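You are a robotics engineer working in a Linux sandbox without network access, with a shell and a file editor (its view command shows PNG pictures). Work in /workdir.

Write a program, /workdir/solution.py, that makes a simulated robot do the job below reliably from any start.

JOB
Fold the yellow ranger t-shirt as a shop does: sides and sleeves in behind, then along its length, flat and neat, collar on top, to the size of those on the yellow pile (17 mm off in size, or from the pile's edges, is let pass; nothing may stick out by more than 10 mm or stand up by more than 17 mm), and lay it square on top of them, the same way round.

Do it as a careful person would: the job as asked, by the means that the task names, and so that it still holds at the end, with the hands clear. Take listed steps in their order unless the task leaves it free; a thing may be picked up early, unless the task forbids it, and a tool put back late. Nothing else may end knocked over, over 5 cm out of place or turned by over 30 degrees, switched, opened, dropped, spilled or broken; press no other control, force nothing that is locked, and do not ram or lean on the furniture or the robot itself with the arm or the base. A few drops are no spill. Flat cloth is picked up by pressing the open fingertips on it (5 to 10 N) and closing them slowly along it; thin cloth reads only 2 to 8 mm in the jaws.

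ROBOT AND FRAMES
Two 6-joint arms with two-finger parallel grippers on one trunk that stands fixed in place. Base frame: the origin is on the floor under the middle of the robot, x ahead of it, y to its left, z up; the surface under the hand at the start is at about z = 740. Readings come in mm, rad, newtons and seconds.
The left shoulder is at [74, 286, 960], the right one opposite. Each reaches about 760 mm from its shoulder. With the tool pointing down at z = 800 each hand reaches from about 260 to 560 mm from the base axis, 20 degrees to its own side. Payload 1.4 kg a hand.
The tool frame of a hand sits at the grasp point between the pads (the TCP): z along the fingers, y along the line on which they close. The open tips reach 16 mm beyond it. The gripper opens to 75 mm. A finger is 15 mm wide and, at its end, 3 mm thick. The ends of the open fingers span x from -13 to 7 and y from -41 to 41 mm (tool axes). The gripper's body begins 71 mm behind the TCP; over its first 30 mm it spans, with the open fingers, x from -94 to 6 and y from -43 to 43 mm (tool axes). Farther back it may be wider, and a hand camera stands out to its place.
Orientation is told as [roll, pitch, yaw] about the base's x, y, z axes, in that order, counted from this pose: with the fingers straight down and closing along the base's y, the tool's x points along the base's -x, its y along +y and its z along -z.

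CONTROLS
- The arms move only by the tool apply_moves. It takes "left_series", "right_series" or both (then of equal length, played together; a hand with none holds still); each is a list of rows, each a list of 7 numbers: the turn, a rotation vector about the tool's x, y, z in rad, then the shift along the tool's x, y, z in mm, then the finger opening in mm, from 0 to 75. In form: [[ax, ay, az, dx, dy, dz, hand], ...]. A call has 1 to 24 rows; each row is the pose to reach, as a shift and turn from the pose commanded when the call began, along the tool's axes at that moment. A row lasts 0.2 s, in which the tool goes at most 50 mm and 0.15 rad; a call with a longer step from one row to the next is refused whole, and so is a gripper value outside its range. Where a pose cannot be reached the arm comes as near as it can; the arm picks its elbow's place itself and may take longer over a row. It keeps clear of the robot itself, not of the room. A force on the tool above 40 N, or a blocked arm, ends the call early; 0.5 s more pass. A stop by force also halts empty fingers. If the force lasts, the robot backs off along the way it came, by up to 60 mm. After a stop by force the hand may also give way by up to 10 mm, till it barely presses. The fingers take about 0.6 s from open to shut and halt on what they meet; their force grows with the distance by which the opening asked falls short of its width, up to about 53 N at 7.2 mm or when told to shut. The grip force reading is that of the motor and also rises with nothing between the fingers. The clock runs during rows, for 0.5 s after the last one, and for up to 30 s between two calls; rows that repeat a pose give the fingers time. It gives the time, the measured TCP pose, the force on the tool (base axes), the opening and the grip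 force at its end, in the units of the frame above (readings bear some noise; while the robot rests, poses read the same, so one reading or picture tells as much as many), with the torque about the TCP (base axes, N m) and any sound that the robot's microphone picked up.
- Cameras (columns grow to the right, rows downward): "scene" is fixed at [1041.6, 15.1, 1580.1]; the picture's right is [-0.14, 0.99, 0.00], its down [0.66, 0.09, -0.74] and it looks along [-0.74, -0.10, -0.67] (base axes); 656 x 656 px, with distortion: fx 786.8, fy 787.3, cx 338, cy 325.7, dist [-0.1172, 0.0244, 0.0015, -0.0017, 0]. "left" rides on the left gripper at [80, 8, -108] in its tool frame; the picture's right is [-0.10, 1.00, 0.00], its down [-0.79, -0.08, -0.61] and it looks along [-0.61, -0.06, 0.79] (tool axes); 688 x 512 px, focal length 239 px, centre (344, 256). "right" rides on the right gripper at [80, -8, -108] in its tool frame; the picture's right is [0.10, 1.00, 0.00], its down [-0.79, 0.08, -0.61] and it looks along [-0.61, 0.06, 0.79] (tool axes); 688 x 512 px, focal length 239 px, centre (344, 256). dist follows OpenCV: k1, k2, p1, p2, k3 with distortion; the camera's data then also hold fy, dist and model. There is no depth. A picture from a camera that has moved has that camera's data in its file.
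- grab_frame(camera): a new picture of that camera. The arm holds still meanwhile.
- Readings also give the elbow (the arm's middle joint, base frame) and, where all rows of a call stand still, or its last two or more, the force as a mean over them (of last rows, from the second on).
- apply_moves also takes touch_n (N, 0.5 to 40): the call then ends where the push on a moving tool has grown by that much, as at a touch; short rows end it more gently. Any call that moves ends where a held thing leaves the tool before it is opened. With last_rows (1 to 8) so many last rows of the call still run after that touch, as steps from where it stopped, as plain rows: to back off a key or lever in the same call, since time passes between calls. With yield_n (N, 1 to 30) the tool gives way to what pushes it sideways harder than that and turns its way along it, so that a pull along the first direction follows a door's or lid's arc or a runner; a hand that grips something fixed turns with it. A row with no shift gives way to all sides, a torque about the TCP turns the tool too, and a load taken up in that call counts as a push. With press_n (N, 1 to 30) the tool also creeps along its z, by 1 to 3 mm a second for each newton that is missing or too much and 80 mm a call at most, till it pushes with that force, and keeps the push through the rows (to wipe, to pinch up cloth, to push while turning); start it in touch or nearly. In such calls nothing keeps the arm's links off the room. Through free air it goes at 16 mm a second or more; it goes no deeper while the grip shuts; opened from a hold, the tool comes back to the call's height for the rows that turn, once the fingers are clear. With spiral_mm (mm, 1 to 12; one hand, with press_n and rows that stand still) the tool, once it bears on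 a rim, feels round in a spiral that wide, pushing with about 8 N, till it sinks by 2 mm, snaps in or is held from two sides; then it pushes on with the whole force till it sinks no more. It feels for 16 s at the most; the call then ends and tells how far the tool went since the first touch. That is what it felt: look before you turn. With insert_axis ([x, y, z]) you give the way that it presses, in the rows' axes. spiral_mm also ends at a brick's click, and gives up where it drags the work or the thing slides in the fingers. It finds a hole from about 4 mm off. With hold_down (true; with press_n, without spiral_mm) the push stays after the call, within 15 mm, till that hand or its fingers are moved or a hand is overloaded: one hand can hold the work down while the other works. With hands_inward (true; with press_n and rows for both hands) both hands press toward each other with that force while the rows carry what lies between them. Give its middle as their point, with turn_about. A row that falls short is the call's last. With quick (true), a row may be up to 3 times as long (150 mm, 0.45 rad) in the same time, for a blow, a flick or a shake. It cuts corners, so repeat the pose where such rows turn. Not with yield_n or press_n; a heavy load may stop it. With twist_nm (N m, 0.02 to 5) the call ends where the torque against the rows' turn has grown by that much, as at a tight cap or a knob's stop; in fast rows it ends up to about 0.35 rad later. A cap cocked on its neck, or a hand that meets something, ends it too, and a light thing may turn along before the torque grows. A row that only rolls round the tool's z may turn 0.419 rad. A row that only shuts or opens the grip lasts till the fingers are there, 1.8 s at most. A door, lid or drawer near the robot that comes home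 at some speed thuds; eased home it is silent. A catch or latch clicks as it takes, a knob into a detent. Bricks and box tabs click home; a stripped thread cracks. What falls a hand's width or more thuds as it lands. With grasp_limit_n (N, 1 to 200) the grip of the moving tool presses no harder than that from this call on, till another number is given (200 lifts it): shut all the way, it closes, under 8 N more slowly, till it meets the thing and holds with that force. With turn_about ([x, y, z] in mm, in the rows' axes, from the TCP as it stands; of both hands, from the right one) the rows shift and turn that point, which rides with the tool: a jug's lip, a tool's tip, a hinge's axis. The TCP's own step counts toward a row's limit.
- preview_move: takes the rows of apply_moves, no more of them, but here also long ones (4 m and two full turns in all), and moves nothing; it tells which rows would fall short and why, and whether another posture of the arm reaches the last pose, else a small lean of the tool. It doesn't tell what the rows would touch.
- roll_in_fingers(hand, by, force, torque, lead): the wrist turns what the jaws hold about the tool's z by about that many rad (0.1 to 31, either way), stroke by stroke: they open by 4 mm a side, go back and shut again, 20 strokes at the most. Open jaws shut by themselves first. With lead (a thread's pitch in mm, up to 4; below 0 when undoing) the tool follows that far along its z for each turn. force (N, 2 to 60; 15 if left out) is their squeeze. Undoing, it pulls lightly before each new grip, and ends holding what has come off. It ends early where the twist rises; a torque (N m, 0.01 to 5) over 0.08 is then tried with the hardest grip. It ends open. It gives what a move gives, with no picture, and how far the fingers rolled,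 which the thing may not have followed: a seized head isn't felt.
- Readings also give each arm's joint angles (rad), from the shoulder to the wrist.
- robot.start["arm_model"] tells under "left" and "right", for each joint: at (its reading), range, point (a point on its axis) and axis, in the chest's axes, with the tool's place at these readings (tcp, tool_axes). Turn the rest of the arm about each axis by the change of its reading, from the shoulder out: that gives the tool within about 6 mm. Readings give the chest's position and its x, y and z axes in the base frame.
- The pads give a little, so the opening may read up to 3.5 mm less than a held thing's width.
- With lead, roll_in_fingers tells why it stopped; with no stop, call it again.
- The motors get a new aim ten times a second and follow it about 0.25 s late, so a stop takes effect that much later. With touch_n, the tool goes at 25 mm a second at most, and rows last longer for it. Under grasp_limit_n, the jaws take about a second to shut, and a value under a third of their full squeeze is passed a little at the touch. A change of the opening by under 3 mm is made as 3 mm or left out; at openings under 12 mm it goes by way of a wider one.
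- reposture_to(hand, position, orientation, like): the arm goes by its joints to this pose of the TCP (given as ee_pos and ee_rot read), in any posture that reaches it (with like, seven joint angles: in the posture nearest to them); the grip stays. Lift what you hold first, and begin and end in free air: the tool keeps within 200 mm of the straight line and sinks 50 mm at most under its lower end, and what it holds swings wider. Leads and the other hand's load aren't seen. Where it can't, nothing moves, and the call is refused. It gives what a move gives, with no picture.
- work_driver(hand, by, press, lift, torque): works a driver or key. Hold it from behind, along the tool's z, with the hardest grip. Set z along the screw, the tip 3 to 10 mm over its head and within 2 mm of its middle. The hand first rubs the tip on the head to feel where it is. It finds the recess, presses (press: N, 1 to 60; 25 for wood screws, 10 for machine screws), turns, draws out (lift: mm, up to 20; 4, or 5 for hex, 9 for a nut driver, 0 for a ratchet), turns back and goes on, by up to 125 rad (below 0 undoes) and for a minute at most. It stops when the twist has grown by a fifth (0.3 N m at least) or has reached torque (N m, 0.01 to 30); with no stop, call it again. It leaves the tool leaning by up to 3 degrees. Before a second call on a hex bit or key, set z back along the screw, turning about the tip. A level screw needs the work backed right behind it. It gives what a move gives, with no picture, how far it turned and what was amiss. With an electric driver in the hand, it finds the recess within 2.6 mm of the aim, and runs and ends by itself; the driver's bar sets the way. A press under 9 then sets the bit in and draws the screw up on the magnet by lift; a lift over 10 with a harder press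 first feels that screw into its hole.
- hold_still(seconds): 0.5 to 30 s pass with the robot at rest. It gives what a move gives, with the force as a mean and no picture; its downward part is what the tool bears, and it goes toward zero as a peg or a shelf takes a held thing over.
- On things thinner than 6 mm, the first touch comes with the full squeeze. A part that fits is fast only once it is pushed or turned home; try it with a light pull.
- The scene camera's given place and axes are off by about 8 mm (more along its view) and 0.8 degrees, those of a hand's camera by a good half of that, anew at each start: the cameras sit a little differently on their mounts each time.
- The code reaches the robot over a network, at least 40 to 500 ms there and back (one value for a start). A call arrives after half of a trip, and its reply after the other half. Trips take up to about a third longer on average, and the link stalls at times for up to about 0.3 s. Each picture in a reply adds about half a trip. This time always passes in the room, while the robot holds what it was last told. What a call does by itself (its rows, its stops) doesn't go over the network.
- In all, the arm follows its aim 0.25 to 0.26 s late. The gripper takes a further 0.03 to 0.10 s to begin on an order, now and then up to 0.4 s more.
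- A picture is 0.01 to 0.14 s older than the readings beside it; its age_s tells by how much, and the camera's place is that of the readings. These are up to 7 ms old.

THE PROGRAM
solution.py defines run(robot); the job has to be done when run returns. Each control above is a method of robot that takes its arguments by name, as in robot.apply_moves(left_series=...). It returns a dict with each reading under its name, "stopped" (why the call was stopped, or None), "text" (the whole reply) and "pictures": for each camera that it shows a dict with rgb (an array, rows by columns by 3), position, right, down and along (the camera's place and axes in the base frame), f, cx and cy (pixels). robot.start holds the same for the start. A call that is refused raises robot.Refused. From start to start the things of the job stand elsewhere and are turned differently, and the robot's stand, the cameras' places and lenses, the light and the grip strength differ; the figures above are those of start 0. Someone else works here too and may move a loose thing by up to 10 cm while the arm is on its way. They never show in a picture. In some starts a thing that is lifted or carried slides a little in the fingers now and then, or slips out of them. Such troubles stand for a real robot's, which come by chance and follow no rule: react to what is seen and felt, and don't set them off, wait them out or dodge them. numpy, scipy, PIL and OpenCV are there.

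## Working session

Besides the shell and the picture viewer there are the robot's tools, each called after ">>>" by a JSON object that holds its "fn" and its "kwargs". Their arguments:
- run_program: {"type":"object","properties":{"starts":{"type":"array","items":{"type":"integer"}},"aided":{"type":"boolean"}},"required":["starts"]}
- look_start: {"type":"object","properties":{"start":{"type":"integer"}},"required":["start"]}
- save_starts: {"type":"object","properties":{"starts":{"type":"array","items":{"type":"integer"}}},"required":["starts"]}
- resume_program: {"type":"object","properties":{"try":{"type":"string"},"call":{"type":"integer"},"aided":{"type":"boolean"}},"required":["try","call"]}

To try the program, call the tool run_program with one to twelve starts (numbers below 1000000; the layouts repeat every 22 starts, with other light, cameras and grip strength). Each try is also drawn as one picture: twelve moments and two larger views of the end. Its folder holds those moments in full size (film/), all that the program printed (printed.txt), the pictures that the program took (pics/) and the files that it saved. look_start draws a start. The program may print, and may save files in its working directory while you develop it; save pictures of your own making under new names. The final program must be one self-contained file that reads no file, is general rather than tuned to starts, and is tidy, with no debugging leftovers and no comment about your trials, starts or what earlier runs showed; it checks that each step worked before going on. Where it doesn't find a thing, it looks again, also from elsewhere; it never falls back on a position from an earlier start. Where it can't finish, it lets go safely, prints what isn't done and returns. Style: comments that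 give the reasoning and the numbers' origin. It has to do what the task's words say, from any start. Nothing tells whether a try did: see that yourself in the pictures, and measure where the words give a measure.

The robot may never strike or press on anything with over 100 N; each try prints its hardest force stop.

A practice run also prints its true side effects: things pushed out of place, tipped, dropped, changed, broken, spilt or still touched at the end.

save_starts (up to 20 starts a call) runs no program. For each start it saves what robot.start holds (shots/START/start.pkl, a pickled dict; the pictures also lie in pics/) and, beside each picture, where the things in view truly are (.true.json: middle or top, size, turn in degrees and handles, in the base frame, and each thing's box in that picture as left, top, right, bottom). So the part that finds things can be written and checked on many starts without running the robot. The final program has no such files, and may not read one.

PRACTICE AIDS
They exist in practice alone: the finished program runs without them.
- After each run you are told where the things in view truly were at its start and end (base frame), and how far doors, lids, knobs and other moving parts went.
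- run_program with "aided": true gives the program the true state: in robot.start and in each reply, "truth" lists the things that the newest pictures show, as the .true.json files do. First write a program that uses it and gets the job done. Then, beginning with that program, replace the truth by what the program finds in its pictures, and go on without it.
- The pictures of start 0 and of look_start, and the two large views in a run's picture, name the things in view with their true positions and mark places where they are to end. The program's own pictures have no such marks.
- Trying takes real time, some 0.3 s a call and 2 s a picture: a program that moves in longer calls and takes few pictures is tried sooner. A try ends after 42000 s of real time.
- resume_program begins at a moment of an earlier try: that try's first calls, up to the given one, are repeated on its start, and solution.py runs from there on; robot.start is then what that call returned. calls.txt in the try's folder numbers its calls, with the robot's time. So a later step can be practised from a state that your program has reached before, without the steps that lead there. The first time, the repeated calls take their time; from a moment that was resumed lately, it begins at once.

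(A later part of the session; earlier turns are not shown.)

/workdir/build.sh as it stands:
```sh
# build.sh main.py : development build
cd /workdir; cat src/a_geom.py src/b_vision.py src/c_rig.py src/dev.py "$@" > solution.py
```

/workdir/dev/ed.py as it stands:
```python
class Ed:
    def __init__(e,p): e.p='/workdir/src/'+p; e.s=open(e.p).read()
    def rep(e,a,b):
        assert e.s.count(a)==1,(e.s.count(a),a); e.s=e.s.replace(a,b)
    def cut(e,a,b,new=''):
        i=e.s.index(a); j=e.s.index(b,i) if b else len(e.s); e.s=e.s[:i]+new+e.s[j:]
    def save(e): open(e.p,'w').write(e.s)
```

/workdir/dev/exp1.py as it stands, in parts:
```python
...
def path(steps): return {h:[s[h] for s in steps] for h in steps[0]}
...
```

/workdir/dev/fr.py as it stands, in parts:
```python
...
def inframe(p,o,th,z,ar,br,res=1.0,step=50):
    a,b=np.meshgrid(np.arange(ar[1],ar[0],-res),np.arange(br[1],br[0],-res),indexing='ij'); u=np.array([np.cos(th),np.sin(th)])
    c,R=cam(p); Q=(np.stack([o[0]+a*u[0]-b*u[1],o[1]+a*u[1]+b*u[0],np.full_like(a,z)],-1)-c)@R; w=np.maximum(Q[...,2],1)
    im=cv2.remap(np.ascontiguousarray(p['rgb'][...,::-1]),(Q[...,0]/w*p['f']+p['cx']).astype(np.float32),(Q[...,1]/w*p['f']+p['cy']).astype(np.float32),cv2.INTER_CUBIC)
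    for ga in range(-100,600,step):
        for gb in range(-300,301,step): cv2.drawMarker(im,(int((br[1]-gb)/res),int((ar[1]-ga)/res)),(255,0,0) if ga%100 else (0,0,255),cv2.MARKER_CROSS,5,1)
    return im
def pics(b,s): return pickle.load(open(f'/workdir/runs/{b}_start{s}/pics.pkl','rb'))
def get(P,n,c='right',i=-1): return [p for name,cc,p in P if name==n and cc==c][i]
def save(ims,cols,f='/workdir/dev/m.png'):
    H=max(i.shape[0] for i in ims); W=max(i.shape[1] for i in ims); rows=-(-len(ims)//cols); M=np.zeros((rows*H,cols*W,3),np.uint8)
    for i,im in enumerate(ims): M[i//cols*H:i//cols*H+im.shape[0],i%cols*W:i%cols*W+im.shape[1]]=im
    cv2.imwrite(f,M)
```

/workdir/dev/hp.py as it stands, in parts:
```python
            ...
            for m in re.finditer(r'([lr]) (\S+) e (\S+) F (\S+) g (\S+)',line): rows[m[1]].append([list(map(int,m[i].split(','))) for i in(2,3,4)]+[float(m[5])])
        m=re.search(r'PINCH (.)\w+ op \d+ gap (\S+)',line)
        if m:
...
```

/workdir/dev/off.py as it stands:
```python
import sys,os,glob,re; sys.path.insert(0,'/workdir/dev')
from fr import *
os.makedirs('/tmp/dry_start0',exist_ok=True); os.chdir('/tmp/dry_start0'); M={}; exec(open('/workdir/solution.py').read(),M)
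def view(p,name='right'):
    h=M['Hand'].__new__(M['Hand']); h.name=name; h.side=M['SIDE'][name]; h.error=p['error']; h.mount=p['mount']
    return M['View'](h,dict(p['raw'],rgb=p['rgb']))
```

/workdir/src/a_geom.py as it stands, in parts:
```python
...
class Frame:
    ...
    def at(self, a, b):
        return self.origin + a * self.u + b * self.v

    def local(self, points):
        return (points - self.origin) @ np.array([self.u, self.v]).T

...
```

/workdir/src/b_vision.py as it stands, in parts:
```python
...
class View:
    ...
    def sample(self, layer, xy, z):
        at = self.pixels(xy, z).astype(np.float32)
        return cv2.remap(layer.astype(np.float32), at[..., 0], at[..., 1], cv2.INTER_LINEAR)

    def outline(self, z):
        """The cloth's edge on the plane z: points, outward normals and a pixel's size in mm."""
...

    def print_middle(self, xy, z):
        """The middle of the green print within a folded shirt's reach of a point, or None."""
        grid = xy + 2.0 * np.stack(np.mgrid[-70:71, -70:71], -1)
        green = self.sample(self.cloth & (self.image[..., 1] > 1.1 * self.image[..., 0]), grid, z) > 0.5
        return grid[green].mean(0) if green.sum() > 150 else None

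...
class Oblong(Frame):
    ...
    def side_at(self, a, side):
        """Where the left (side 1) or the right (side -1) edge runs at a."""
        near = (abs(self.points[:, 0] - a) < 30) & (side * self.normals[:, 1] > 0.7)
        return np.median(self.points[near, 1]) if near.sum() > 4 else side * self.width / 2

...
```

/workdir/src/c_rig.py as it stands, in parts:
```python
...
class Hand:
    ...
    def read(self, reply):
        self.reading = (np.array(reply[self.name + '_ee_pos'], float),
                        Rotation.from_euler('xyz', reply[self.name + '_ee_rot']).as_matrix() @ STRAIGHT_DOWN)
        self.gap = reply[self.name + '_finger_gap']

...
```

View /workdir/dev/m.png

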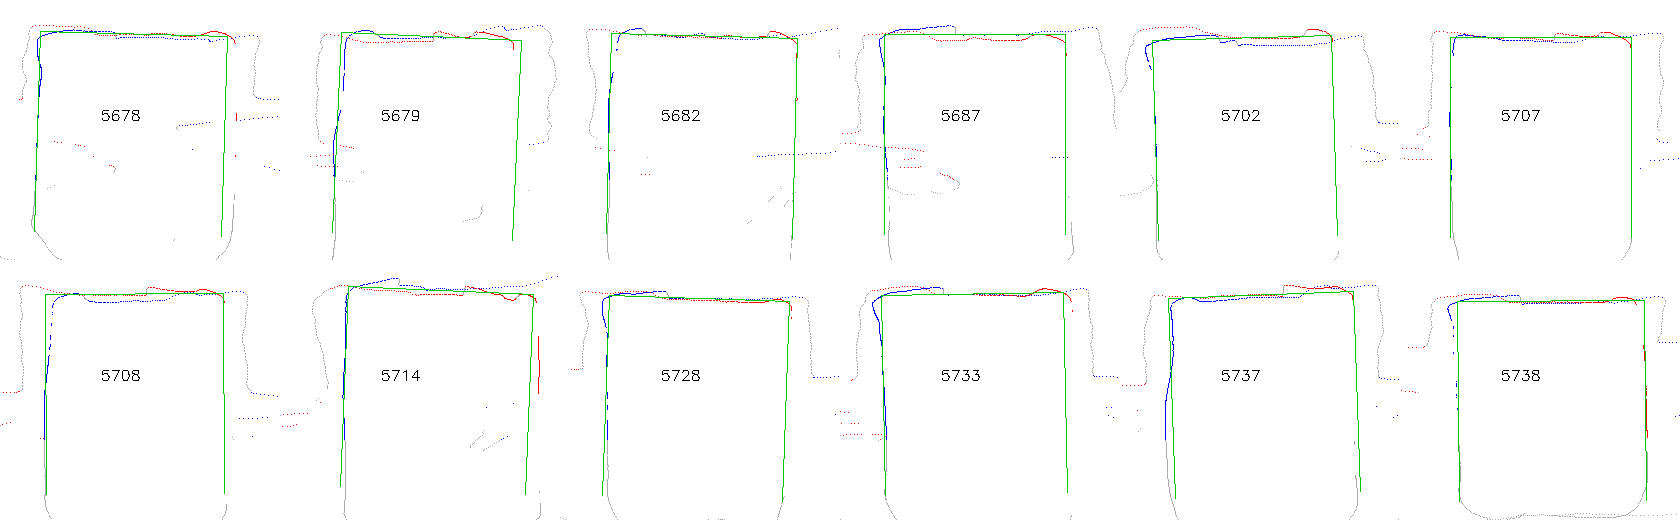

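```bash
cd /workdir; cat > dev/low2.py <<'E'
import sys,ast; sys.path.insert(0,'/workdir/dev')
from off import *
Frame=M['Frame']; rows=[]
for b in sys.argv[1:]:
  for d in sorted(glob.glob(f'/workdir/runs/{b}_start*')):
    T=open(d+'/log.txt').read(); s=d.split('start')[1]
    if 'TRUE H ' not in T: continue
    P=pics(b,s); x,y,t,l,w=map(float,re.findall(r'strip \((\S+),(\S+) (\S+)\) (\d+) x (\d+)',T)[-1]); strip=Frame((x,y),np.radians(t))
    G=lambda n:[np.array(ast.literal_eval(z)) for z in re.findall(r'TRUE '+n+r' top \S+ c (\S+) own (\S+) neck (\S+)',T)[-1]]
    d0,d1=strip.local(G('R')[1][:2,:2]),strip.local(G('halfH')[1][:2,:2]); sh=(d1-d0).mean(0)
    far=strip.local(view(get(P,'R'),'right').outline(748)[0]); far=far[(abs(far-[0,0])<[15,130]).all(1)]
    C=[]
    for c,sd,p in(('left',-1,get(P,'fold_in_half','left')),('right',1,get(P,'halfH'))):
        pts,nr,_=view(p,c).outline(746); q=strip.local(pts)
        q=q[(abs(q-[145,sd*90])<[45,50]).all(1)]; 
        if len(q)<10: C.append(np.nan); continue
        q=q[q[:,0]<np.percentile(q[:,0],5)+15]
        C.append(sd*np.percentile(sd*q[:,1],95))
    f=(np.percentile(far[:,1],2),np.percentile(far[:,1],98))
    e=np.mean(C)-np.mean(f); rows.append([e-sh[1],np.mean(C)-sh[1],np.mean(C)-d1[:,1].mean(),sh[1]]); print(s,'true',sh.round(),'far',np.round(f),'near',np.round(C),'est',round(e),round(np.mean(C)))
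print(np.nanmean(rows,0).round(1),np.nanstd(rows,0).round(1))
E
python3 dev/low2.py 043 044 045
```

```text
5369 true [158.  17.] far [-101.   93.] near [-90. 109.] est 13 9
5393 true [145.   5.] far [-79.  99.] near [-74. 102.] est 4 14
5416 true [146.  -8.] far [-99.  96.] near [-115.   82.] est -15 -17
5440 true [144.  12.] far [-89.  94.] near [-77. 106.] est 12 14
5489 true [152.   2.] far [-99.  95.] near [-100.   93.] est -2 -3
5514 true [146.   7.] far [-99.  95.] near [-96.  96.] est 2 0
5561 true [144.  12.] far [-99.  92.] near [-88. 102.] est 10 7
5585 true [163.  -9.] far [-91.  97.] near [-105.   88.] est -11 -8
5609 true [148.   5.] far [-92.  97.] near [-84. 106.] est 9 11
5610 true [151.  -4.] far [-92.  92.] near [-101.   86.] est -7 -7
5615 true [147.   9.] far [-96.  97.] near [-90. 107.] est 8 8
5622 true [148.   7.] far [-91.  88.] near [-90.  93.] est 3 2
5625 true [148. -15.] far [-89.  81.] near [-123.   66.] est -25 -29
5641 true [152.   1.] far [-87.  94.] near [-90.  93.] est -1 2
5651 true [152. -11.] far [-89.  95.] near [-109.   86.] est -15 -12
5652 true [159.  -2.] far [-101.   96.] near [-115.   90.] est -10 -13
5653 true [154.   1.] far [-88.  97.] near [-89.  99.] est 0 5
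5657 true [158.  10.] far [-85.  93.] near [-81. 105.] est 8 12
5661 true [152. -17.] far [-106.   92.] near [-118.   79.] est -13 -20
5668 true [154.   5.] far [-99.  92.] near [-97.  96.] est 3 0
5678 true [147.   8.] far [-98.  97.] near [-104.   97.] est -3 -4
5679 true [150.   6.] far [-85.  89.] near [-77.  96.] est 7 9
5682 true [150.   5.] far [-94.  95.] near [-84.  99.] est 7 7
5687 true [149.  -1.] far [-96.  88.] near [-102.   88.] est -3 -7
5702 true [151. -11.] far [-97.  92.] near [-116.   75.] est -18 -21
5707 true [153.  -2.] far [-90.  93.] near [-89.  92.] est 0 1
5708 true [150.  -3.] far [-88.  90.] near [-89.  86.] est -2 -2
5714 true [146.  22.] far [-96.  93.] near [-75. 116.] est 21 20
5728 true [154.   2.] far [-97.  91.] near [-99.  93.] est 0 -3
5733 true [148.  -3.] far [-99.  93.] near [-106.   92.] est -3 -7
5737 true [151.  -0.] far [-87.  97.] near [-91.  94.] est -3 2
5738 true [153.   8.] far [-103.   93.] near [-94.  97.] est 7 2
[-2.4 -2.7 -3.7  1.9] [3.5 5.4 7.  8.8]
```

```bash
cd /workdir; cat dev/lat.py; python3 dev/lat.py 043 044 045 | tail -40
```

```text
import glob,re,ast,sys,numpy as np
rows=[]
for b in sys.argv[1:]:
  for d in sorted(glob.glob(f'/workdir/runs/{b}_start*')):
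    T=open(d+'/log.txt').read(); s=d.split('start')[1]
    if 'TRUE H ' not in T: continue
    x,y,t=map(float,re.findall(r'strip \((\S+),(\S+) (\S+)\)',T)[-1]); t=np.radians(t+180); v=np.array([-np.sin(t),np.cos(t)]); B=lambda p:(np.array(p)[...,:2]-[x,y])@v
    G=lambda n:[ast.literal_eval(z) for z in re.findall(r'TRUE '+n+r' top \S+ c (\S+) own (\S+) neck (\S+)',T)[-1]]
    hem=lambda n:B(G(n)[1][:2]).mean(); nk=lambda n:B(G(n)[2]); f=lambda z:np.array(eval(z))
    H=T[T.index('STATE fold_in_half'):]; hs=re.findall(r'fold_in_half \| l (\S+) e (\S+) .*\| r (\S+) e (\S+)',H); k=[i for i,m in enumerate(hs) if f(m[0])[0]>380]
    h0=[B(f(hs[k[0]][i])) for i in(0,2)]; h1=[B(f(hs[k[-1]][i])) for i in(0,2)]
    pl=B(f(re.findall(r'pinch \|(?: l) (\S+)',H[:H.index('drawn')])[-2])); pr=B(f(re.findall(r'pinch \|.* r (\S+)',H[:H.index('drawn')])[-2]))
    r=[hem('halfH')-hem('R'),hem('H')-hem('R'),nk('halfH')-nk('R'),nk('H')-nk('R'),pl,pr,*h0,*h1,(sum(h1)-pl-pr)/2,nk('H')-nk('R')-hem('H')+hem('R'),nk('pat')-nk('R') if 0 else 0]; rows.append(r)
    print(b,s,'s%2s'%re.search(r' side (-?1)',T)[1],'hem shift %3.0f %3.0f | neck shift %3.0f %3.0f | pinch %3.0f %3.0f half %3.0f %3.0f end %3.0f %3.0f | hands shift %3.0f | upper-lower %3.0f'%tuple(r[:-1]))
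print(np.mean(rows,0).round(1),np.std(rows,0).round(1))
043 5369 s 1 hem shift -17 -15 | neck shift  -3  -5 | pinch  76 -62 half  90 -87 end  90 -85 | hands shift  -5 | upper-lower  10
043 5393 s-1 hem shift  -5  -6 | neck shift  -4  -4 | pinch  74 -72 half  88 -91 end  88 -88 | hands shift  -1 | upper-lower   3
043 5416 s 1 hem shift   8  12 | neck shift   7  15 | pinch  68 -69 half  88 -85 end  86 -86 | hands shift   0 | upper-lower   3
043 5440 s-1 hem shift -12 -17 | neck shift  -5   6 | pinch  75 -78 half  93 -94 end  94 -93 | hands shift   2 | upper-lower  22
043 5489 s 1 hem shift  -2   0 | neck shift   4   5 | pinch  71 -68 half  93 -87 end  91 -86 | hands shift   1 | upper-lower   5
043 5514 s 1 hem shift  -7  -4 | neck shift -12 -24 | pinch  72 -70 half  93 -93 end  92 -92 | hands shift  -0 | upper-lower -21
043 5561 s 1 hem shift -12 -12 | neck shift   2  -5 | pinch  76 -71 half  92 -91 end  91 -91 | hands shift  -3 | upper-lower   7
043 5585 s-1 hem shift   9  10 | neck shift  -0 -10 | pinch  67 -69 half  92 -88 end  94 -87 | hands shift   5 | upper-lower -20
043 5609 s-1 hem shift  -5  -5 | neck shift   3   8 | pinch  73 -76 half  90 -91 end  89 -92 | hands shift  -0 | upper-lower  13
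044 5610 s 1 hem shift   4   6 | neck shift   6 -17 | pinch  66 -65 half  90 -85 end  87 -81 | hands shift   2 | upper-lower -23
044 5615 s-1 hem shift  -9  -8 | neck shift   0  -0 | pinch  75 -65 half  94 -88 end  92 -88 | hands shift  -3 | upper-lower   8
044 5622 s-1 hem shift  -7  -8 | neck shift   0  -6 | pinch  71 -67 half  91 -88 end  88 -88 | hands shift  -2 | upper-lower   2
044 5625 s 1 hem shift  15  15 | neck shift  18  27 | pinch  62 -73 half  87 -87 end  86 -86 | hands shift   5 | upper-lower  12
044 5641 s-1 hem shift  -1  -2 | neck shift   3  -5 | pinch  71 -70 half  92 -92 end  91 -92 | hands shift  -1 | upper-lower  -3
044 5651 s-1 hem shift  11   8 | neck shift  -0 -21 | pinch  70 -69 half  88 -93 end  88 -90 | hands shift  -1 | upper-lower -29
044 5652 s 1 hem shift   2   1 | neck shift   2  -4 | pinch  70 -66 half  92 -84 end  91 -84 | hands shift   1 | upper-lower  -4
044 5653 s-1 hem shift  -1  -2 | neck shift  -0  -1 | pinch  70 -68 half  90 -88 end  88 -88 | hands shift  -1 | upper-lower   0
044 5657 s-1 hem shift -10 -10 | neck shift  -1  -0 | pinch  72 -66 half  91 -90 end  89 -86 | hands shift  -1 | upper-lower  10
044 5661 s 1 hem shift  17  16 | neck shift   9  15 | pinch  72 -83 half  94 -96 end  93 -94 | hands shift   5 | upper-lower  -1
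044 5668 s 1 hem shift  -5  -1 | neck shift  11  11 | pinch  70 -65 half  93 -86 end  93 -85 | hands shift   2 | upper-lower  12
045 5678 s 1 hem shift  -8  -8 | neck shift -21 -21 | pinch  67 -63 half  93 -88 end  91 -88 | hands shift  -1 | upper-lower -13
045 5679 s-1 hem shift  -6  -3 | neck shift   3  -3 | pinch  71 -65 half  87 -86 end  86 -86 | hands shift  -3 | upper-lower   0
045 5682 s-1 hem shift  -5  -5 | neck shift   0   5 | pinch  66 -66 half  88 -87 end  87 -85 | hands shift   1 | upper-lower  10
045 5687 s 1 hem shift   1   3 | neck shift   5  25 | pinch  65 -64 half  87 -84 end  86 -85 | hands shift   0 | upper-lower  22
045 5702 s 1 hem shift  11  15 | neck shift   4  19 | pinch  63 -64 half  84 -80 end  84 -79 | hands shift   3 | upper-lower   4
045 5707 s-1 hem shift   2   1 | neck shift  -2  -8 | pinch  66 -64 half  87 -86 end  87 -84 | hands shift   0 | upper-lower -10
045 5708 s-1 hem shift   3   4 | neck shift  -0   4 | pinch  69 -64 half  89 -85 end  89 -84 | hands shift   0 | upper-lower  -1
045 5714 s 1 hem shift -22 -19 | neck shift   1   2 | pinch  71 -71 half  95 -91 end  93 -89 | hands shift   2 | upper-lower  21
045 5728 s 1 hem shift  -2   2 | neck shift   3   3 | pinch  64 -64 half  86 -82 end  84 -81 | hands shift   1 | upper-lower   1
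045 5733 s 1 hem shift   3   2 | neck shift  -7  -5 | pinch  64 -62 half  85 -85 end  84 -84 | hands shift  -1 | upper-lower  -8
045 5737 s-1 hem shift   0   1 | neck shift  -8  -2 | pinch  68 -67 half  88 -92 end  88 -91 | hands shift  -2 | upper-lower  -2
045 5738 s 1 hem shift  -8  -8 | neck shift  -1 -14 | pinch  68 -66 half  89 -88 end  88 -83 | hands shift   2 | upper-lower  -6
[ -1.9  -1.1   0.6  -0.4  69.4 -67.8  89.9 -88.1  89.  -86.8   0.3   0.7
   0. ] [ 8.8  8.9  6.7 12.2  3.7  4.6  2.8  3.5  2.9  3.6  2.3 12.4  0. ]
```

```bash
cd /workdir; cat dev/e.py; cat dev/te.py; cat dev/sum.sh; python3 dev/e.py 6 0.9 H 045
```

```text
import sys,glob,re; sys.path.insert(0,'/workdir/dev')
from fr import *
# e.py cols res name batch[:start] ... : last view of that name in the frame of the pile's true final pose
cols,res,name=int(sys.argv[1]),float(sys.argv[2]),sys.argv[3]; ims=[]; R=[]
for a in sys.argv[4:]: R+=[a.split(':')] if ':' in a else [(a,d.split('start')[1]) for d in sorted(glob.glob(f'/workdir/runs/{a}_start*'))]
for b,s in R:
    P=pics(b,s); T=open(f'/workdir/runs/{b}_start{s}/log.txt').read()
    for nm in name.split(','):
        try: p=get(P,nm)
        except IndexError: continue
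        if nm=='H': x,y,t=map(float,re.findall(r'packet \((-?\d+),(-?\d+) (\S+)\)',T)[-1]); th=np.radians(t); o=np.array([x,y])+110*np.array([np.cos(th),np.sin(th)]); z=755
        else: x,y,t=map(float,re.findall(r"TRUE "+nm+r" .*pile \('\[(-?\d+),(-?\d+),\d+\]', (\S+)\)",T)[-1]); o,th,z=(x,y),np.radians(t),816
        im=inframe(p,o,th,z,(-145,145),(-125,125),res,1000)
        cv2.rectangle(im,(int((125-94.5)/res),int((145-114.5)/res)),(int((125+94.5)/res),int((145+114.5)/res)),(255,0,0),1)
        cv2.putText(im,f'{b} {s} {nm}',(3,12),0,0.45,(0,0,255),1); ims.append(im)
save(ims,cols)
import sys,glob,re; sys.path.insert(0,'/workdir/dev')
from fr import *
def quad(c,th):
    c=np.array(c)[:,:2]; u=np.array([np.cos(th),np.sin(th)]); v=np.array([-u[1],u[0]]); q=np.c_[c@u,c@v]; m=q.mean(0)
    return [q[np.argmax((q-m)@s)] for s in((-1,1),(-1,-1),(1,1),(1,-1))],u,v
def ang(c,th):
    (rl,rr,fl,fr),u,v=quad(c,th); f=lambda d:np.degrees(np.arctan2(d[1],d[0]))
    return np.round([f(fl-rl),f(fr-rr),f(rl-rr)-90,f(fl-fr)-90]).astype(int)
for b in sys.argv[1:]:
  for d in sorted(glob.glob(f'/workdir/runs/{b}_start*')):
    s=d.split('start')[1]; T=open(d+'/log.txt').read()
    if 'TRUE pat' not in T: continue
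    P=pics(b,s); one=get(P,'pat'); pk,pl=one['packet'],one['pile']
    tr=lambda p:[t for t in p['truth'] if 'ranger' in t['name']][0]
    top=[t for t in one['truth'] if 'folded' in t['name'] and t['centre'][2]>785]
    if not top: continue
    top=top[0]; th=np.radians(top['yaw']+90); u=np.array([np.cos(th),np.sin(th)]); R=np.array([u,[-u[1],u[0]]])
    q,_,_=quad(np.array(tr(one)['corners'])[:,:2]-top['centre'][:2],th)
    qh,_,_=quad(np.array(tr(get(P,'H'))['corners'])[:,:2]-pk['origin'],pk['angle'])
    print(s,'s'+re.search(r' side (-?1)',T)[1],'H ang',ang(tr(get(P,'H'))['corners'],pk['angle']),'Hc',np.round(np.mean(qh,0)-[pk['length']/2,0]).astype(int),'pile vis-true',(R@(pl['middle']-top['centre'][:2])).round().astype(int),round(np.degrees(pl['angle']-th),1),'end ang',ang(tr(one)['corners'],th),'c',str(np.round(q).astype(int).tolist()).replace(' ',''))
b=$1; for d in /workdir/runs/${b}_start*; do s=${d##*start}; echo -n "$s L$((s%22)): "; grep -h "packet (\|PINCH\|REL\|stopped\|Failed:\|Error\|TRUE [BH] \| side -\?1 \|held" $d/log.txt | grep -v "in row . (.*left the tool\|left the tool" | sed -E 's/^ *[0-9.]+ w *[0-9]+ //; s/^side (-?1).*/s\1/; s/TRUE (.) top ([0-9]+).*/\1\2/; s/PINCH (.).* op [0-9]+ gap /\1/; s/packet \(.* (.*)\)/pk \1/; s/.*(stopped).{11}.*: (.{14}).*/\1 \2/; s/REL/\n  REL/; s/\.([] ])/\1/g; s/  +/ /g; s/\[ /[/g' | awk '/REL/{n++; if(n==2)next} NF' | tr '\n' ';' ; echo; done
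```

View /workdir/dev/m.png

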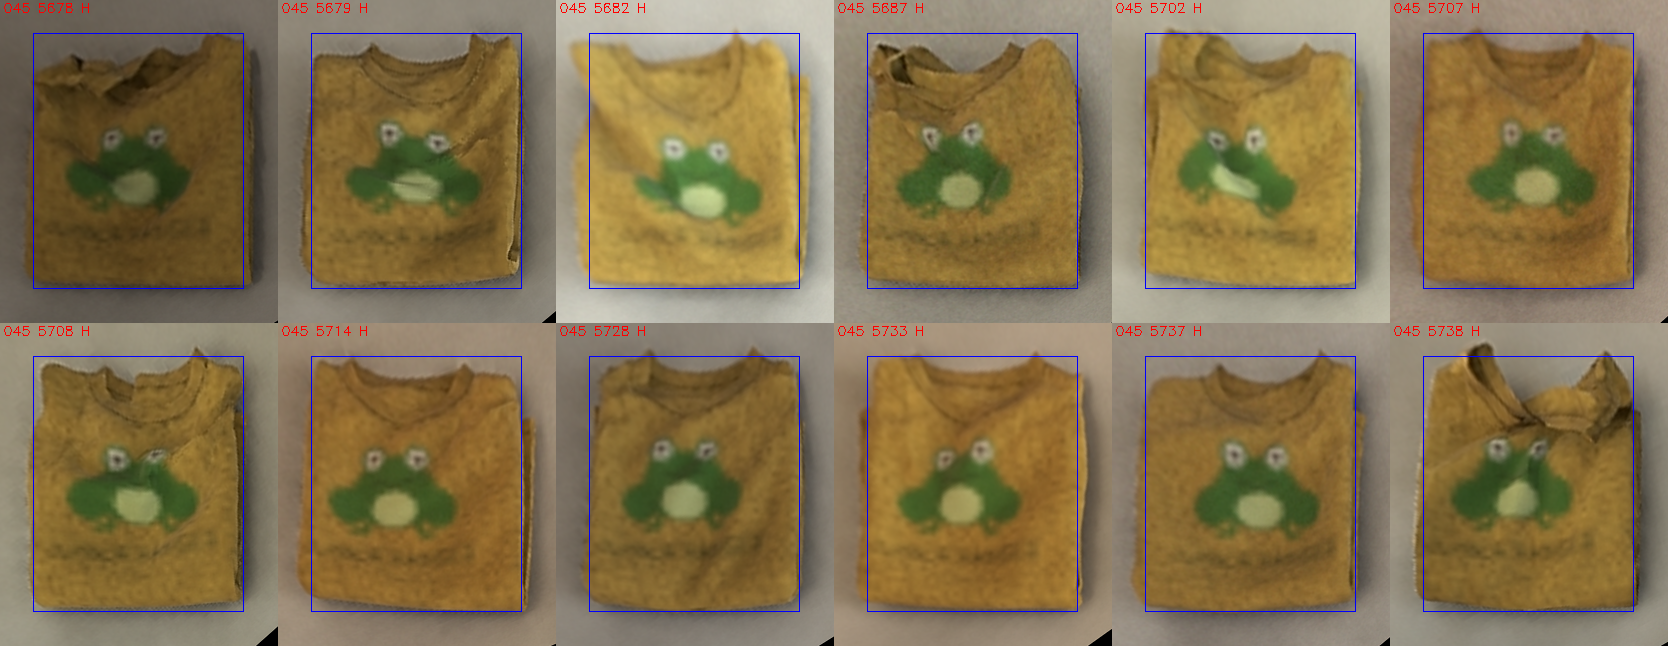

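```bash
cd /workdir; cp src/d_job.py src/d_job_045.py; cat > dev/fro.py <<'E'
import sys,ast; sys.path.insert(0,'/workdir/dev')
from off import *
Frame=M['Frame']
for b in sys.argv[1:]:
  for d in sorted(glob.glob(f'/workdir/runs/{b}_start*')):
    T=open(d+'/log.txt').read(); s=d.split('start')[1]
    if 'TRUE H ' not in T: continue
    P=pics(b,s); x,y,t,l,w=map(float,re.findall(r'strip \((\S+),(\S+) (\S+)\) (\d+) x (\d+)',T)[-1]); strip=Frame((x,y),np.radians(t))
    pts,nr,_=view(get(P,'R'),'right').outline(748); k=(abs(strip.local(pts)-[215,0])<[260,140]).all(1); O=M['Oblong'](pts[k],nr[k],strip.angle)
    H=T[T.index('STATE fold_in_half'):]; H=H[:H.index('drawn')]; out=[]
    for sd in(1,-1):
        a=-sd*(np.clip(abs(O.side_at(380,-sd)),O.width/2-8,100)-16); fr=lambda b:round(O.points[abs(O.points[:,1]-b)<4,0].max(initial=0))
        out.append((round(a),[fr(a-sd*x) for x in(6,0,-6,-12,-18)]))
    print(s,out,[(n[0],None if v=='None' else round(425+float(v))) for n,v in re.findall(r'edge (\S+) (\S+)',H)],re.findall(r'gap (\S+)',H))
E
python3 dev/fro.py 043 044 045
```

```text
5369 [(-75, [421, 429, 431, 433, 438]), (70, [430, 434, 439, 446, 447])] [('l', 412), ('r', 428), ('r', 435), ('r', 435)] ['4.4', '0.0', '0.0', '3.7']
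5393 [(-75, [421, 425, 428, 432, 439]), (78, [425, 428, 432, 439, 441])] [('l', 417), ('r', 420)] ['3.1', '3.5']
5416 [(-72, [425, 430, 434, 438, 438]), (69, [421, 429, 434, 441, 445])] [('l', 418), ('r', None)] ['3.2', '2.1']
5440 [(-77, [423, 425, 429, 431, 434]), (78, [429, 433, 437, 443, 444])] [('l', 422), ('r', 425)] ['1.8', '2.7']
5489 [(-77, [422, 423, 425, 426, 429]), (71, [425, 429, 432, 435, 441])] [('l', 416), ('r', 427)] ['4.0', '3.1']
5514 [(-74, [423, 428, 434, 438, 438]), (75, [426, 429, 431, 435, 440])] [('l', 405), ('r', 425)] ['2.4', '3.4']
5561 [(-76, [425, 426, 431, 436, 438]), (75, [423, 426, 429, 433, 439])] [('l', 416), ('r', 422)] ['2.2', '3.1']
5585 [(-75, [427, 430, 432, 436, 443]), (77, [427, 431, 435, 440, 444])] [('l', 433), ('r', 423)] ['3.7', '4.2']
5609 [(-75, [419, 422, 425, 427, 430]), (79, [423, 429, 436, 440, 440])] [('l', 419), ('r', 421)] ['3.6', '2.9']
5610 [(-72, [429, 432, 436, 441, 443]), (71, [427, 430, 435, 443, 446])] [('l', 428), ('r', 412)] ['3.7', '4.1']
5615 [(-78, [422, 425, 429, 431, 436]), (76, [430, 434, 439, 444, 444])] [('l', 418), ('r', 426)] ['3.6', '3.4']
5622 [(-75, [422, 424, 427, 430, 432]), (74, [426, 430, 436, 440, 440])] [('l', 416), ('r', 423)] ['2.2', '3.5']
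5625 [(-69, [400, 407, 413, 413, 414]), (72, [431, 433, 436, 439, 445])] [('l', 401), ('r', 426), ('r', 420)] ['6.0', '0.0', '2.8']
5641 [(-76, [422, 426, 429, 431, 434]), (78, [429, 433, 439, 442, 441])] [('l', 424), ('r', 425)] ['2.8', '3.8']
5651 [(-76, [427, 430, 434, 439, 441]), (78, [422, 426, 429, 432, 437])] [('l', 427), ('r', 416)] ['3.2', '4.2']
5652 [(-73, [418, 425, 428, 429, 429]), (70, [428, 440, 442, 441, 438])] [('l', 415), ('r', 429)] ['3.4', '2.9']
5653 [(-75, [424, 429, 431, 434, 439]), (78, [424, 431, 438, 444, 445])] [('l', 425), ('r', 426)] ['3.5', '4.0']
5657 [(-76, [424, 427, 430, 432, 435]), (79, [421, 426, 432, 439, 441])] [('l', 419), ('r', 417)] ['3.8', '3.2']
5661 [(-80, [426, 429, 433, 437, 441]), (80, [425, 429, 432, 435, 438])] [('l', 417), ('r', 425)] ['4.6', '1.8']
5668 [(-75, [426, 429, 432, 437, 441]), (72, [431, 434, 437, 443, 446])] [('l', 420), ('r', 430)] ['3.1', '3.2']
5678 [(-74, [416, 427, 436, 442, 443]), (71, [427, 430, 434, 441, 446])] [('l', None), ('r', 424), ('l', 406)] ['0.0', '4.2', '1.6']
5679 [(-73, [427, 431, 433, 437, 442]), (75, [431, 434, 441, 444, 444])] [('l', 427), ('r', 426)] ['3.2', '4.0']
5682 [(-74, [429, 432, 434, 436, 443]), (75, [433, 435, 439, 445, 446])] [('l', 428), ('r', 425)] ['3.2', '3.2']
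5687 [(-73, [420, 427, 432, 436, 441]), (71, [423, 435, 440, 446, 447])] [('l', 417), ('r', None)] ['3.5', '3.5']
5702 [(-73, [422, 427, 433, 437, 438]), (70, [426, 431, 435, 441, 445])] [('l', 423), ('r', 423)] ['3.2', '4.4']
5707 [(-74, [426, 428, 433, 439, 440]), (73, [426, 430, 432, 436, 442])] [('l', 424), ('r', None)] ['3.0', '3.7']
5708 [(-73, [426, 429, 433, 436, 442]), (73, [430, 434, 440, 443, 443])] [('l', 430), ('r', 426)] ['3.4', '3.6']
5714 [(-80, [426, 430, 436, 439, 439]), (76, [421, 423, 426, 429, 432])] [('l', 426), ('r', 423)] ['2.8', '4.3']
5728 [(-73, [419, 429, 435, 439, 439]), (72, [429, 431, 434, 439, 444])] [('l', 409), ('r', 428)] ['3.5', '3.0']
5733 [(-72, [421, 430, 437, 440, 440]), (70, [425, 429, 433, 440, 443])] [('l', 414), ('r', 428)] ['3.0', '3.8']
5737 [(-74, [419, 422, 425, 428, 430]), (77, [426, 432, 436, 436, 434])] [('l', 419), ('r', 420)] ['3.1', '4.3']
5738 [(-77, [429, 431, 436, 440, 443]), (72, [405, 418, 433, 439, 445])] [('l', 424), ('r', None), ('r', 410)] ['2.3', '0.0', '2.9']
```

```bash
cd /workdir; cat dev/fr.py; cat > dev/hov.py <<'E'
import sys,ast; sys.path.insert(0,'/workdir/dev')
from off import *
Frame=M['Frame']; ims=[]
for a in sys.argv[1:]:
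    b,s,c=a.split(':'); T=open(f'/workdir/runs/{b}_start{s}/log.txt').read()
    P=pics(b,s); x,y,t,l,w=map(float,re.findall(r'strip \((\S+),(\S+) (\S+)\) (\d+) x (\d+)',T)[-1]); strip=Frame((x,y),np.radians(t))
    p=[p for n,cam,p in P if n=='fold_in_half' and cam==c][0]; sd=-1 if c=='left' else 1
    for p,cam,z in((get(P,'R'),'right',748),(p,c,745)):
        res=0.4; A=(350,470); B=(20,130) if sd>0 else (-130,-20)
        im=inframe(p,strip.origin,strip.angle,z,A,B,res,1000)
        for q in strip.local(view(p,cam).outline(z)[0]): cv2.circle(im,(int((B[1]-q[1])/res),int((A[1]-q[0])/res)),0,(255,0,0))
        cv2.circle(im,(int((B[1]-sd*72)/res),int((A[1]-425)/res)),3,(0,0,255)); cv2.putText(im,a,(3,12),0,0.45,(0,0,255),1); ims.append(im)
save(ims,6)
E
python3 dev/hov.py 045:5678:left 045:5738:right 043:5416:right 045:5687:right 045:5707:right 043:5369:right 044:5625:right 045:5728:left 043:5514:left
```

```text
import sys,pickle,numpy as np,cv2
sys.path.insert(0,'/workdir/dev')
def cam(p):
    u,_,vt=np.linalg.svd(np.array([p['right'],p['down'],p['along']]).T); return np.array(p['position']),u@vt
def inframe(p,o,th,z,ar,br,res=1.0,step=50):
    a,b=np.meshgrid(np.arange(ar[1],ar[0],-res),np.arange(br[1],br[0],-res),indexing='ij'); u=np.array([np.cos(th),np.sin(th)])
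    c,R=cam(p); Q=(np.stack([o[0]+a*u[0]-b*u[1],o[1]+a*u[1]+b*u[0],np.full_like(a,z)],-1)-c)@R; w=np.maximum(Q[...,2],1)
    im=cv2.remap(np.ascontiguousarray(p['rgb'][...,::-1]),(Q[...,0]/w*p['f']+p['cx']).astype(np.float32),(Q[...,1]/w*p['f']+p['cy']).astype(np.float32),cv2.INTER_CUBIC)
    for ga in range(-100,600,step):
        for gb in range(-300,301,step): cv2.drawMarker(im,(int((br[1]-gb)/res),int((ar[1]-ga)/res)),(255,0,0) if ga%100 else (0,0,255),cv2.MARKER_CROSS,5,1)
    return im
def pics(b,s): return pickle.load(open(f'/workdir/runs/{b}_start{s}/pics.pkl','rb'))
def get(P,n,c='right',i=-1): return [p for name,cc,p in P if name==n and cc==c][i]
def save(ims,cols,f='/workdir/dev/m.png'):
    H=max(i.shape[0] for i in ims); W=max(i.shape[1] for i in ims); rows=-(-len(ims)//cols); M=np.zeros((rows*H,cols*W,3),np.uint8)
    for i,im in enumerate(ims): M[i//cols*H:i//cols*H+im.shape[0],i%cols*W:i%cols*W+im.shape[1]]=im
    cv2.imwrite(f,M)
```

View /workdir/dev/m.png

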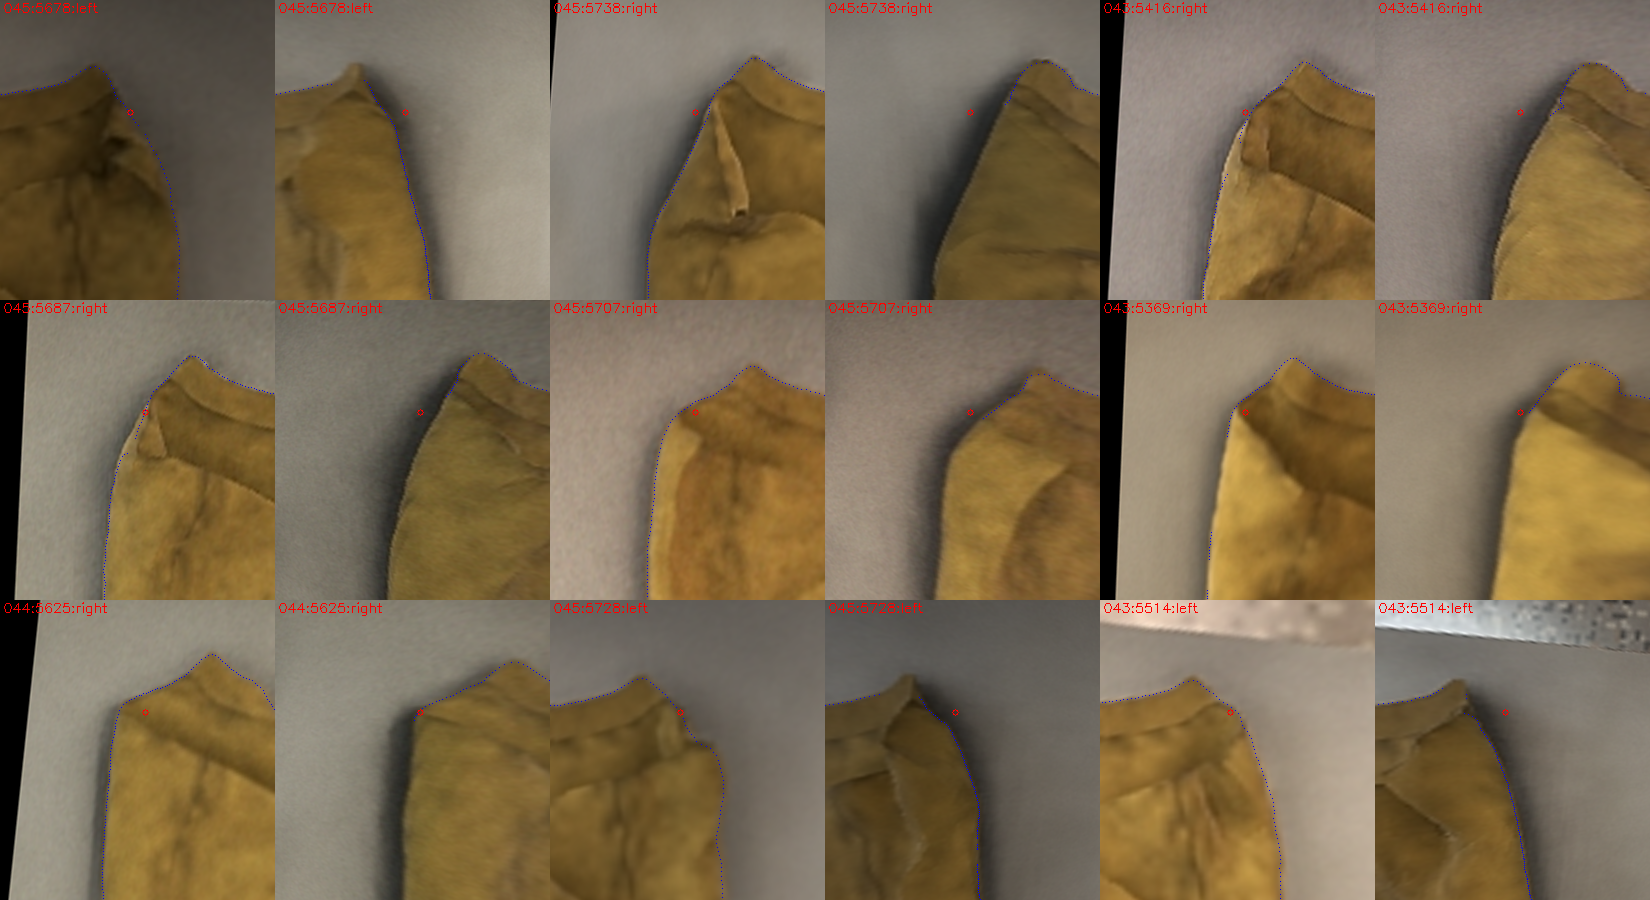

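```bash
cd /workdir; cat > /tmp/e1.py <<'E'
import sys; sys.path.insert(0,'/workdir/dev')
from ed import Ed
e=Ed('b_vision.py')
e.rep('''    def print_middle(self''','''    def cloth_beyond(self, xy, outward, z, reach=40):
        """Like edge_beyond, from the colour alone: coarser, but it also sees into the hand's shadow."""
        line = xy + np.arange(-reach, reach)[:, None] * outward
        return float(self.sample(self.cloth, line[None], z).sum()) - reach

    def print_middle(self''')
e.save()
E
python3 /tmp/e1.py; bash build.sh src/d_job.py
cat > dev/fro2.py <<'E'
import sys,ast; sys.path.insert(0,'/workdir/dev')
from off import *
Frame=M['Frame']
for b in sys.argv[1:]:
  for d in sorted(glob.glob(f'/workdir/runs/{b}_start*')):
    T=open(d+'/log.txt').read(); s=d.split('start')[1]
    if 'TRUE H ' not in T: continue
    P=pics(b,s); x,y,t,l,w=map(float,re.findall(r'strip \((\S+),(\S+) (\S+)\) (\d+) x (\d+)',T)[-1]); strip=Frame((x,y),np.radians(t))
    pts,nr,_=view(get(P,'R'),'right').outline(748); k=(abs(strip.local(pts)-[215,0])<[260,140]).all(1); O=M['Oblong'](pts[k],nr[k],strip.angle)
    H=T[T.index('STATE fold_in_half'):]; H=H[:H.index('drawn')]; out=[]
    for sd,c in((1,'left'),(-1,'right')):
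        v=view(get(P,'fold_in_half',c,0),c)
        a=-sd*(np.clip(abs(O.side_at(380,-sd)),O.width/2-8,100)-16); fr=lambda b:round(425+v.cloth_beyond(strip.at(425,b),strip.u,745))
        out.append((round(a),[fr(a+sd*x) for x in(0,4,8,12)]))
    print(s,out,[(n[0],None if v=='None' else round(425+float(v))) for n,v in re.findall(r'edge (\S+) (\S+)',H)],re.findall(r'gap (\S+)',H))
E
python3 dev/fro2.py 043 044 045
```

```text
5369 [(-75, [416, 422, 426, 429]), (70, [420, 425, 433, 437])] [('l', 412), ('r', 428), ('r', 435), ('r', 435)] ['4.4', '0.0', '0.0', '3.7']
5393 [(-75, [418, 420, 423, 425]), (78, [419, 423, 426, 429])] [('l', 417), ('r', 420)] ['3.1', '3.5']
5416 [(-72, [415, 424, 429, 431]), (69, [404, 409, 416, 424])] [('l', 418), ('r', None)] ['3.2', '2.1']
5440 [(-77, [422, 426, 428, 430]), (78, [422, 426, 428, 430])] [('l', 422), ('r', 425)] ['1.8', '2.7']
5489 [(-77, [419, 421, 423, 425]), (71, [416, 425, 430, 432])] [('l', 416), ('r', 427)] ['4.0', '3.1']
5514 [(-74, [391, 404, 412, 418]), (75, [426, 428, 429, 431])] [('l', 405), ('r', 425)] ['2.4', '3.4']
5561 [(-76, [417, 422, 424, 427]), (75, [422, 424, 426, 428])] [('l', 416), ('r', 422)] ['2.2', '3.1']
5585 [(-75, [433, 435, 436, 438]), (77, [419, 423, 425, 428])] [('l', 433), ('r', 423)] ['3.7', '4.2']
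5609 [(-75, [419, 420, 422, 424]), (79, [416, 423, 427, 432])] [('l', 419), ('r', 421)] ['3.6', '2.9']
5610 [(-72, [432, 436, 438, 442]), (71, [417, 420, 423, 427])] [('l', 428), ('r', 412)] ['3.7', '4.1']
5615 [(-78, [421, 423, 426, 428]), (76, [425, 428, 430, 434])] [('l', 418), ('r', 426)] ['3.6', '3.4']
5622 [(-75, [415, 420, 422, 424]), (74, [420, 423, 425, 428])] [('l', 416), ('r', 423)] ['2.2', '3.5']
5625 [(-69, [402, 406, 410, 411]), (72, [425, 428, 430, 431])] [('l', 401), ('r', 426), ('r', 420)] ['6.0', '0.0', '2.8']
5641 [(-76, [425, 427, 428, 430]), (78, [425, 428, 431, 436])] [('l', 424), ('r', 425)] ['2.8', '3.8']
5651 [(-76, [429, 430, 441, 448]), (78, [411, 414, 417, 419])] [('l', 427), ('r', 416)] ['3.2', '4.2']
5652 [(-73, [417, 421, 425, 428]), (70, [410, 424, 438, 441])] [('l', 415), ('r', 429)] ['3.4', '2.9']
5653 [(-75, [425, 427, 429, 431]), (78, [419, 425, 429, 434])] [('l', 425), ('r', 426)] ['3.5', '4.0']
5657 [(-76, [422, 424, 425, 427]), (79, [416, 418, 422, 425])] [('l', 419), ('r', 417)] ['3.8', '3.2']
5661 [(-80, [422, 427, 430, 432]), (80, [425, 428, 430, 432])] [('l', 417), ('r', 425)] ['4.6', '1.8']
5668 [(-75, [419, 424, 427, 429]), (72, [430, 432, 435, 438])] [('l', 420), ('r', 430)] ['3.1', '3.2']
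5678 [(-74, [391, 408, 423, 427]), (71, [425, 427, 430, 432])] [('l', None), ('r', 424), ('l', 406)] ['0.0', '4.2', '1.6']
5679 [(-73, [428, 429, 432, 434]), (75, [423, 427, 430, 433])] [('l', 427), ('r', 426)] ['3.2', '4.0']
5682 [(-74, [428, 430, 433, 435]), (75, [422, 425, 429, 431])] [('l', 428), ('r', 425)] ['3.2', '3.2']
5687 [(-73, [418, 423, 427, 431]), (71, [413, 419, 424, 433])] [('l', 417), ('r', None)] ['3.5', '3.5']
5702 [(-73, [422, 428, 431, 435]), (70, [408, 418, 424, 433])] [('l', 423), ('r', 423)] ['3.2', '4.4']
5707 [(-74, [426, 428, 431, 436]), (73, [415, 420, 423, 425])] [('l', 424), ('r', None)] ['3.0', '3.7']
5708 [(-73, [431, 433, 435, 438]), (73, [427, 428, 430, 434])] [('l', 430), ('r', 426)] ['3.4', '3.6']
5714 [(-80, [426, 430, 432, 437]), (76, [423, 424, 426, 428])] [('l', 426), ('r', 423)] ['2.8', '4.3']
5728 [(-73, [413, 419, 423, 426]), (72, [427, 429, 431, 434])] [('l', 409), ('r', 428)] ['3.5', '3.0']
5733 [(-72, [394, 411, 418, 423]), (70, [427, 430, 433, 438])] [('l', 414), ('r', 428)] ['3.0', '3.8']
5737 [(-74, [420, 422, 424, 425]), (77, [410, 416, 422, 434])] [('l', 419), ('r', 420)] ['3.1', '4.3']
5738 [(-77, [422, 428, 430, 433]), (72, [393, 402, 411, 420])] [('l', 424), ('r', None), ('r', 410)] ['2.3', '0.0', '2.9']
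```

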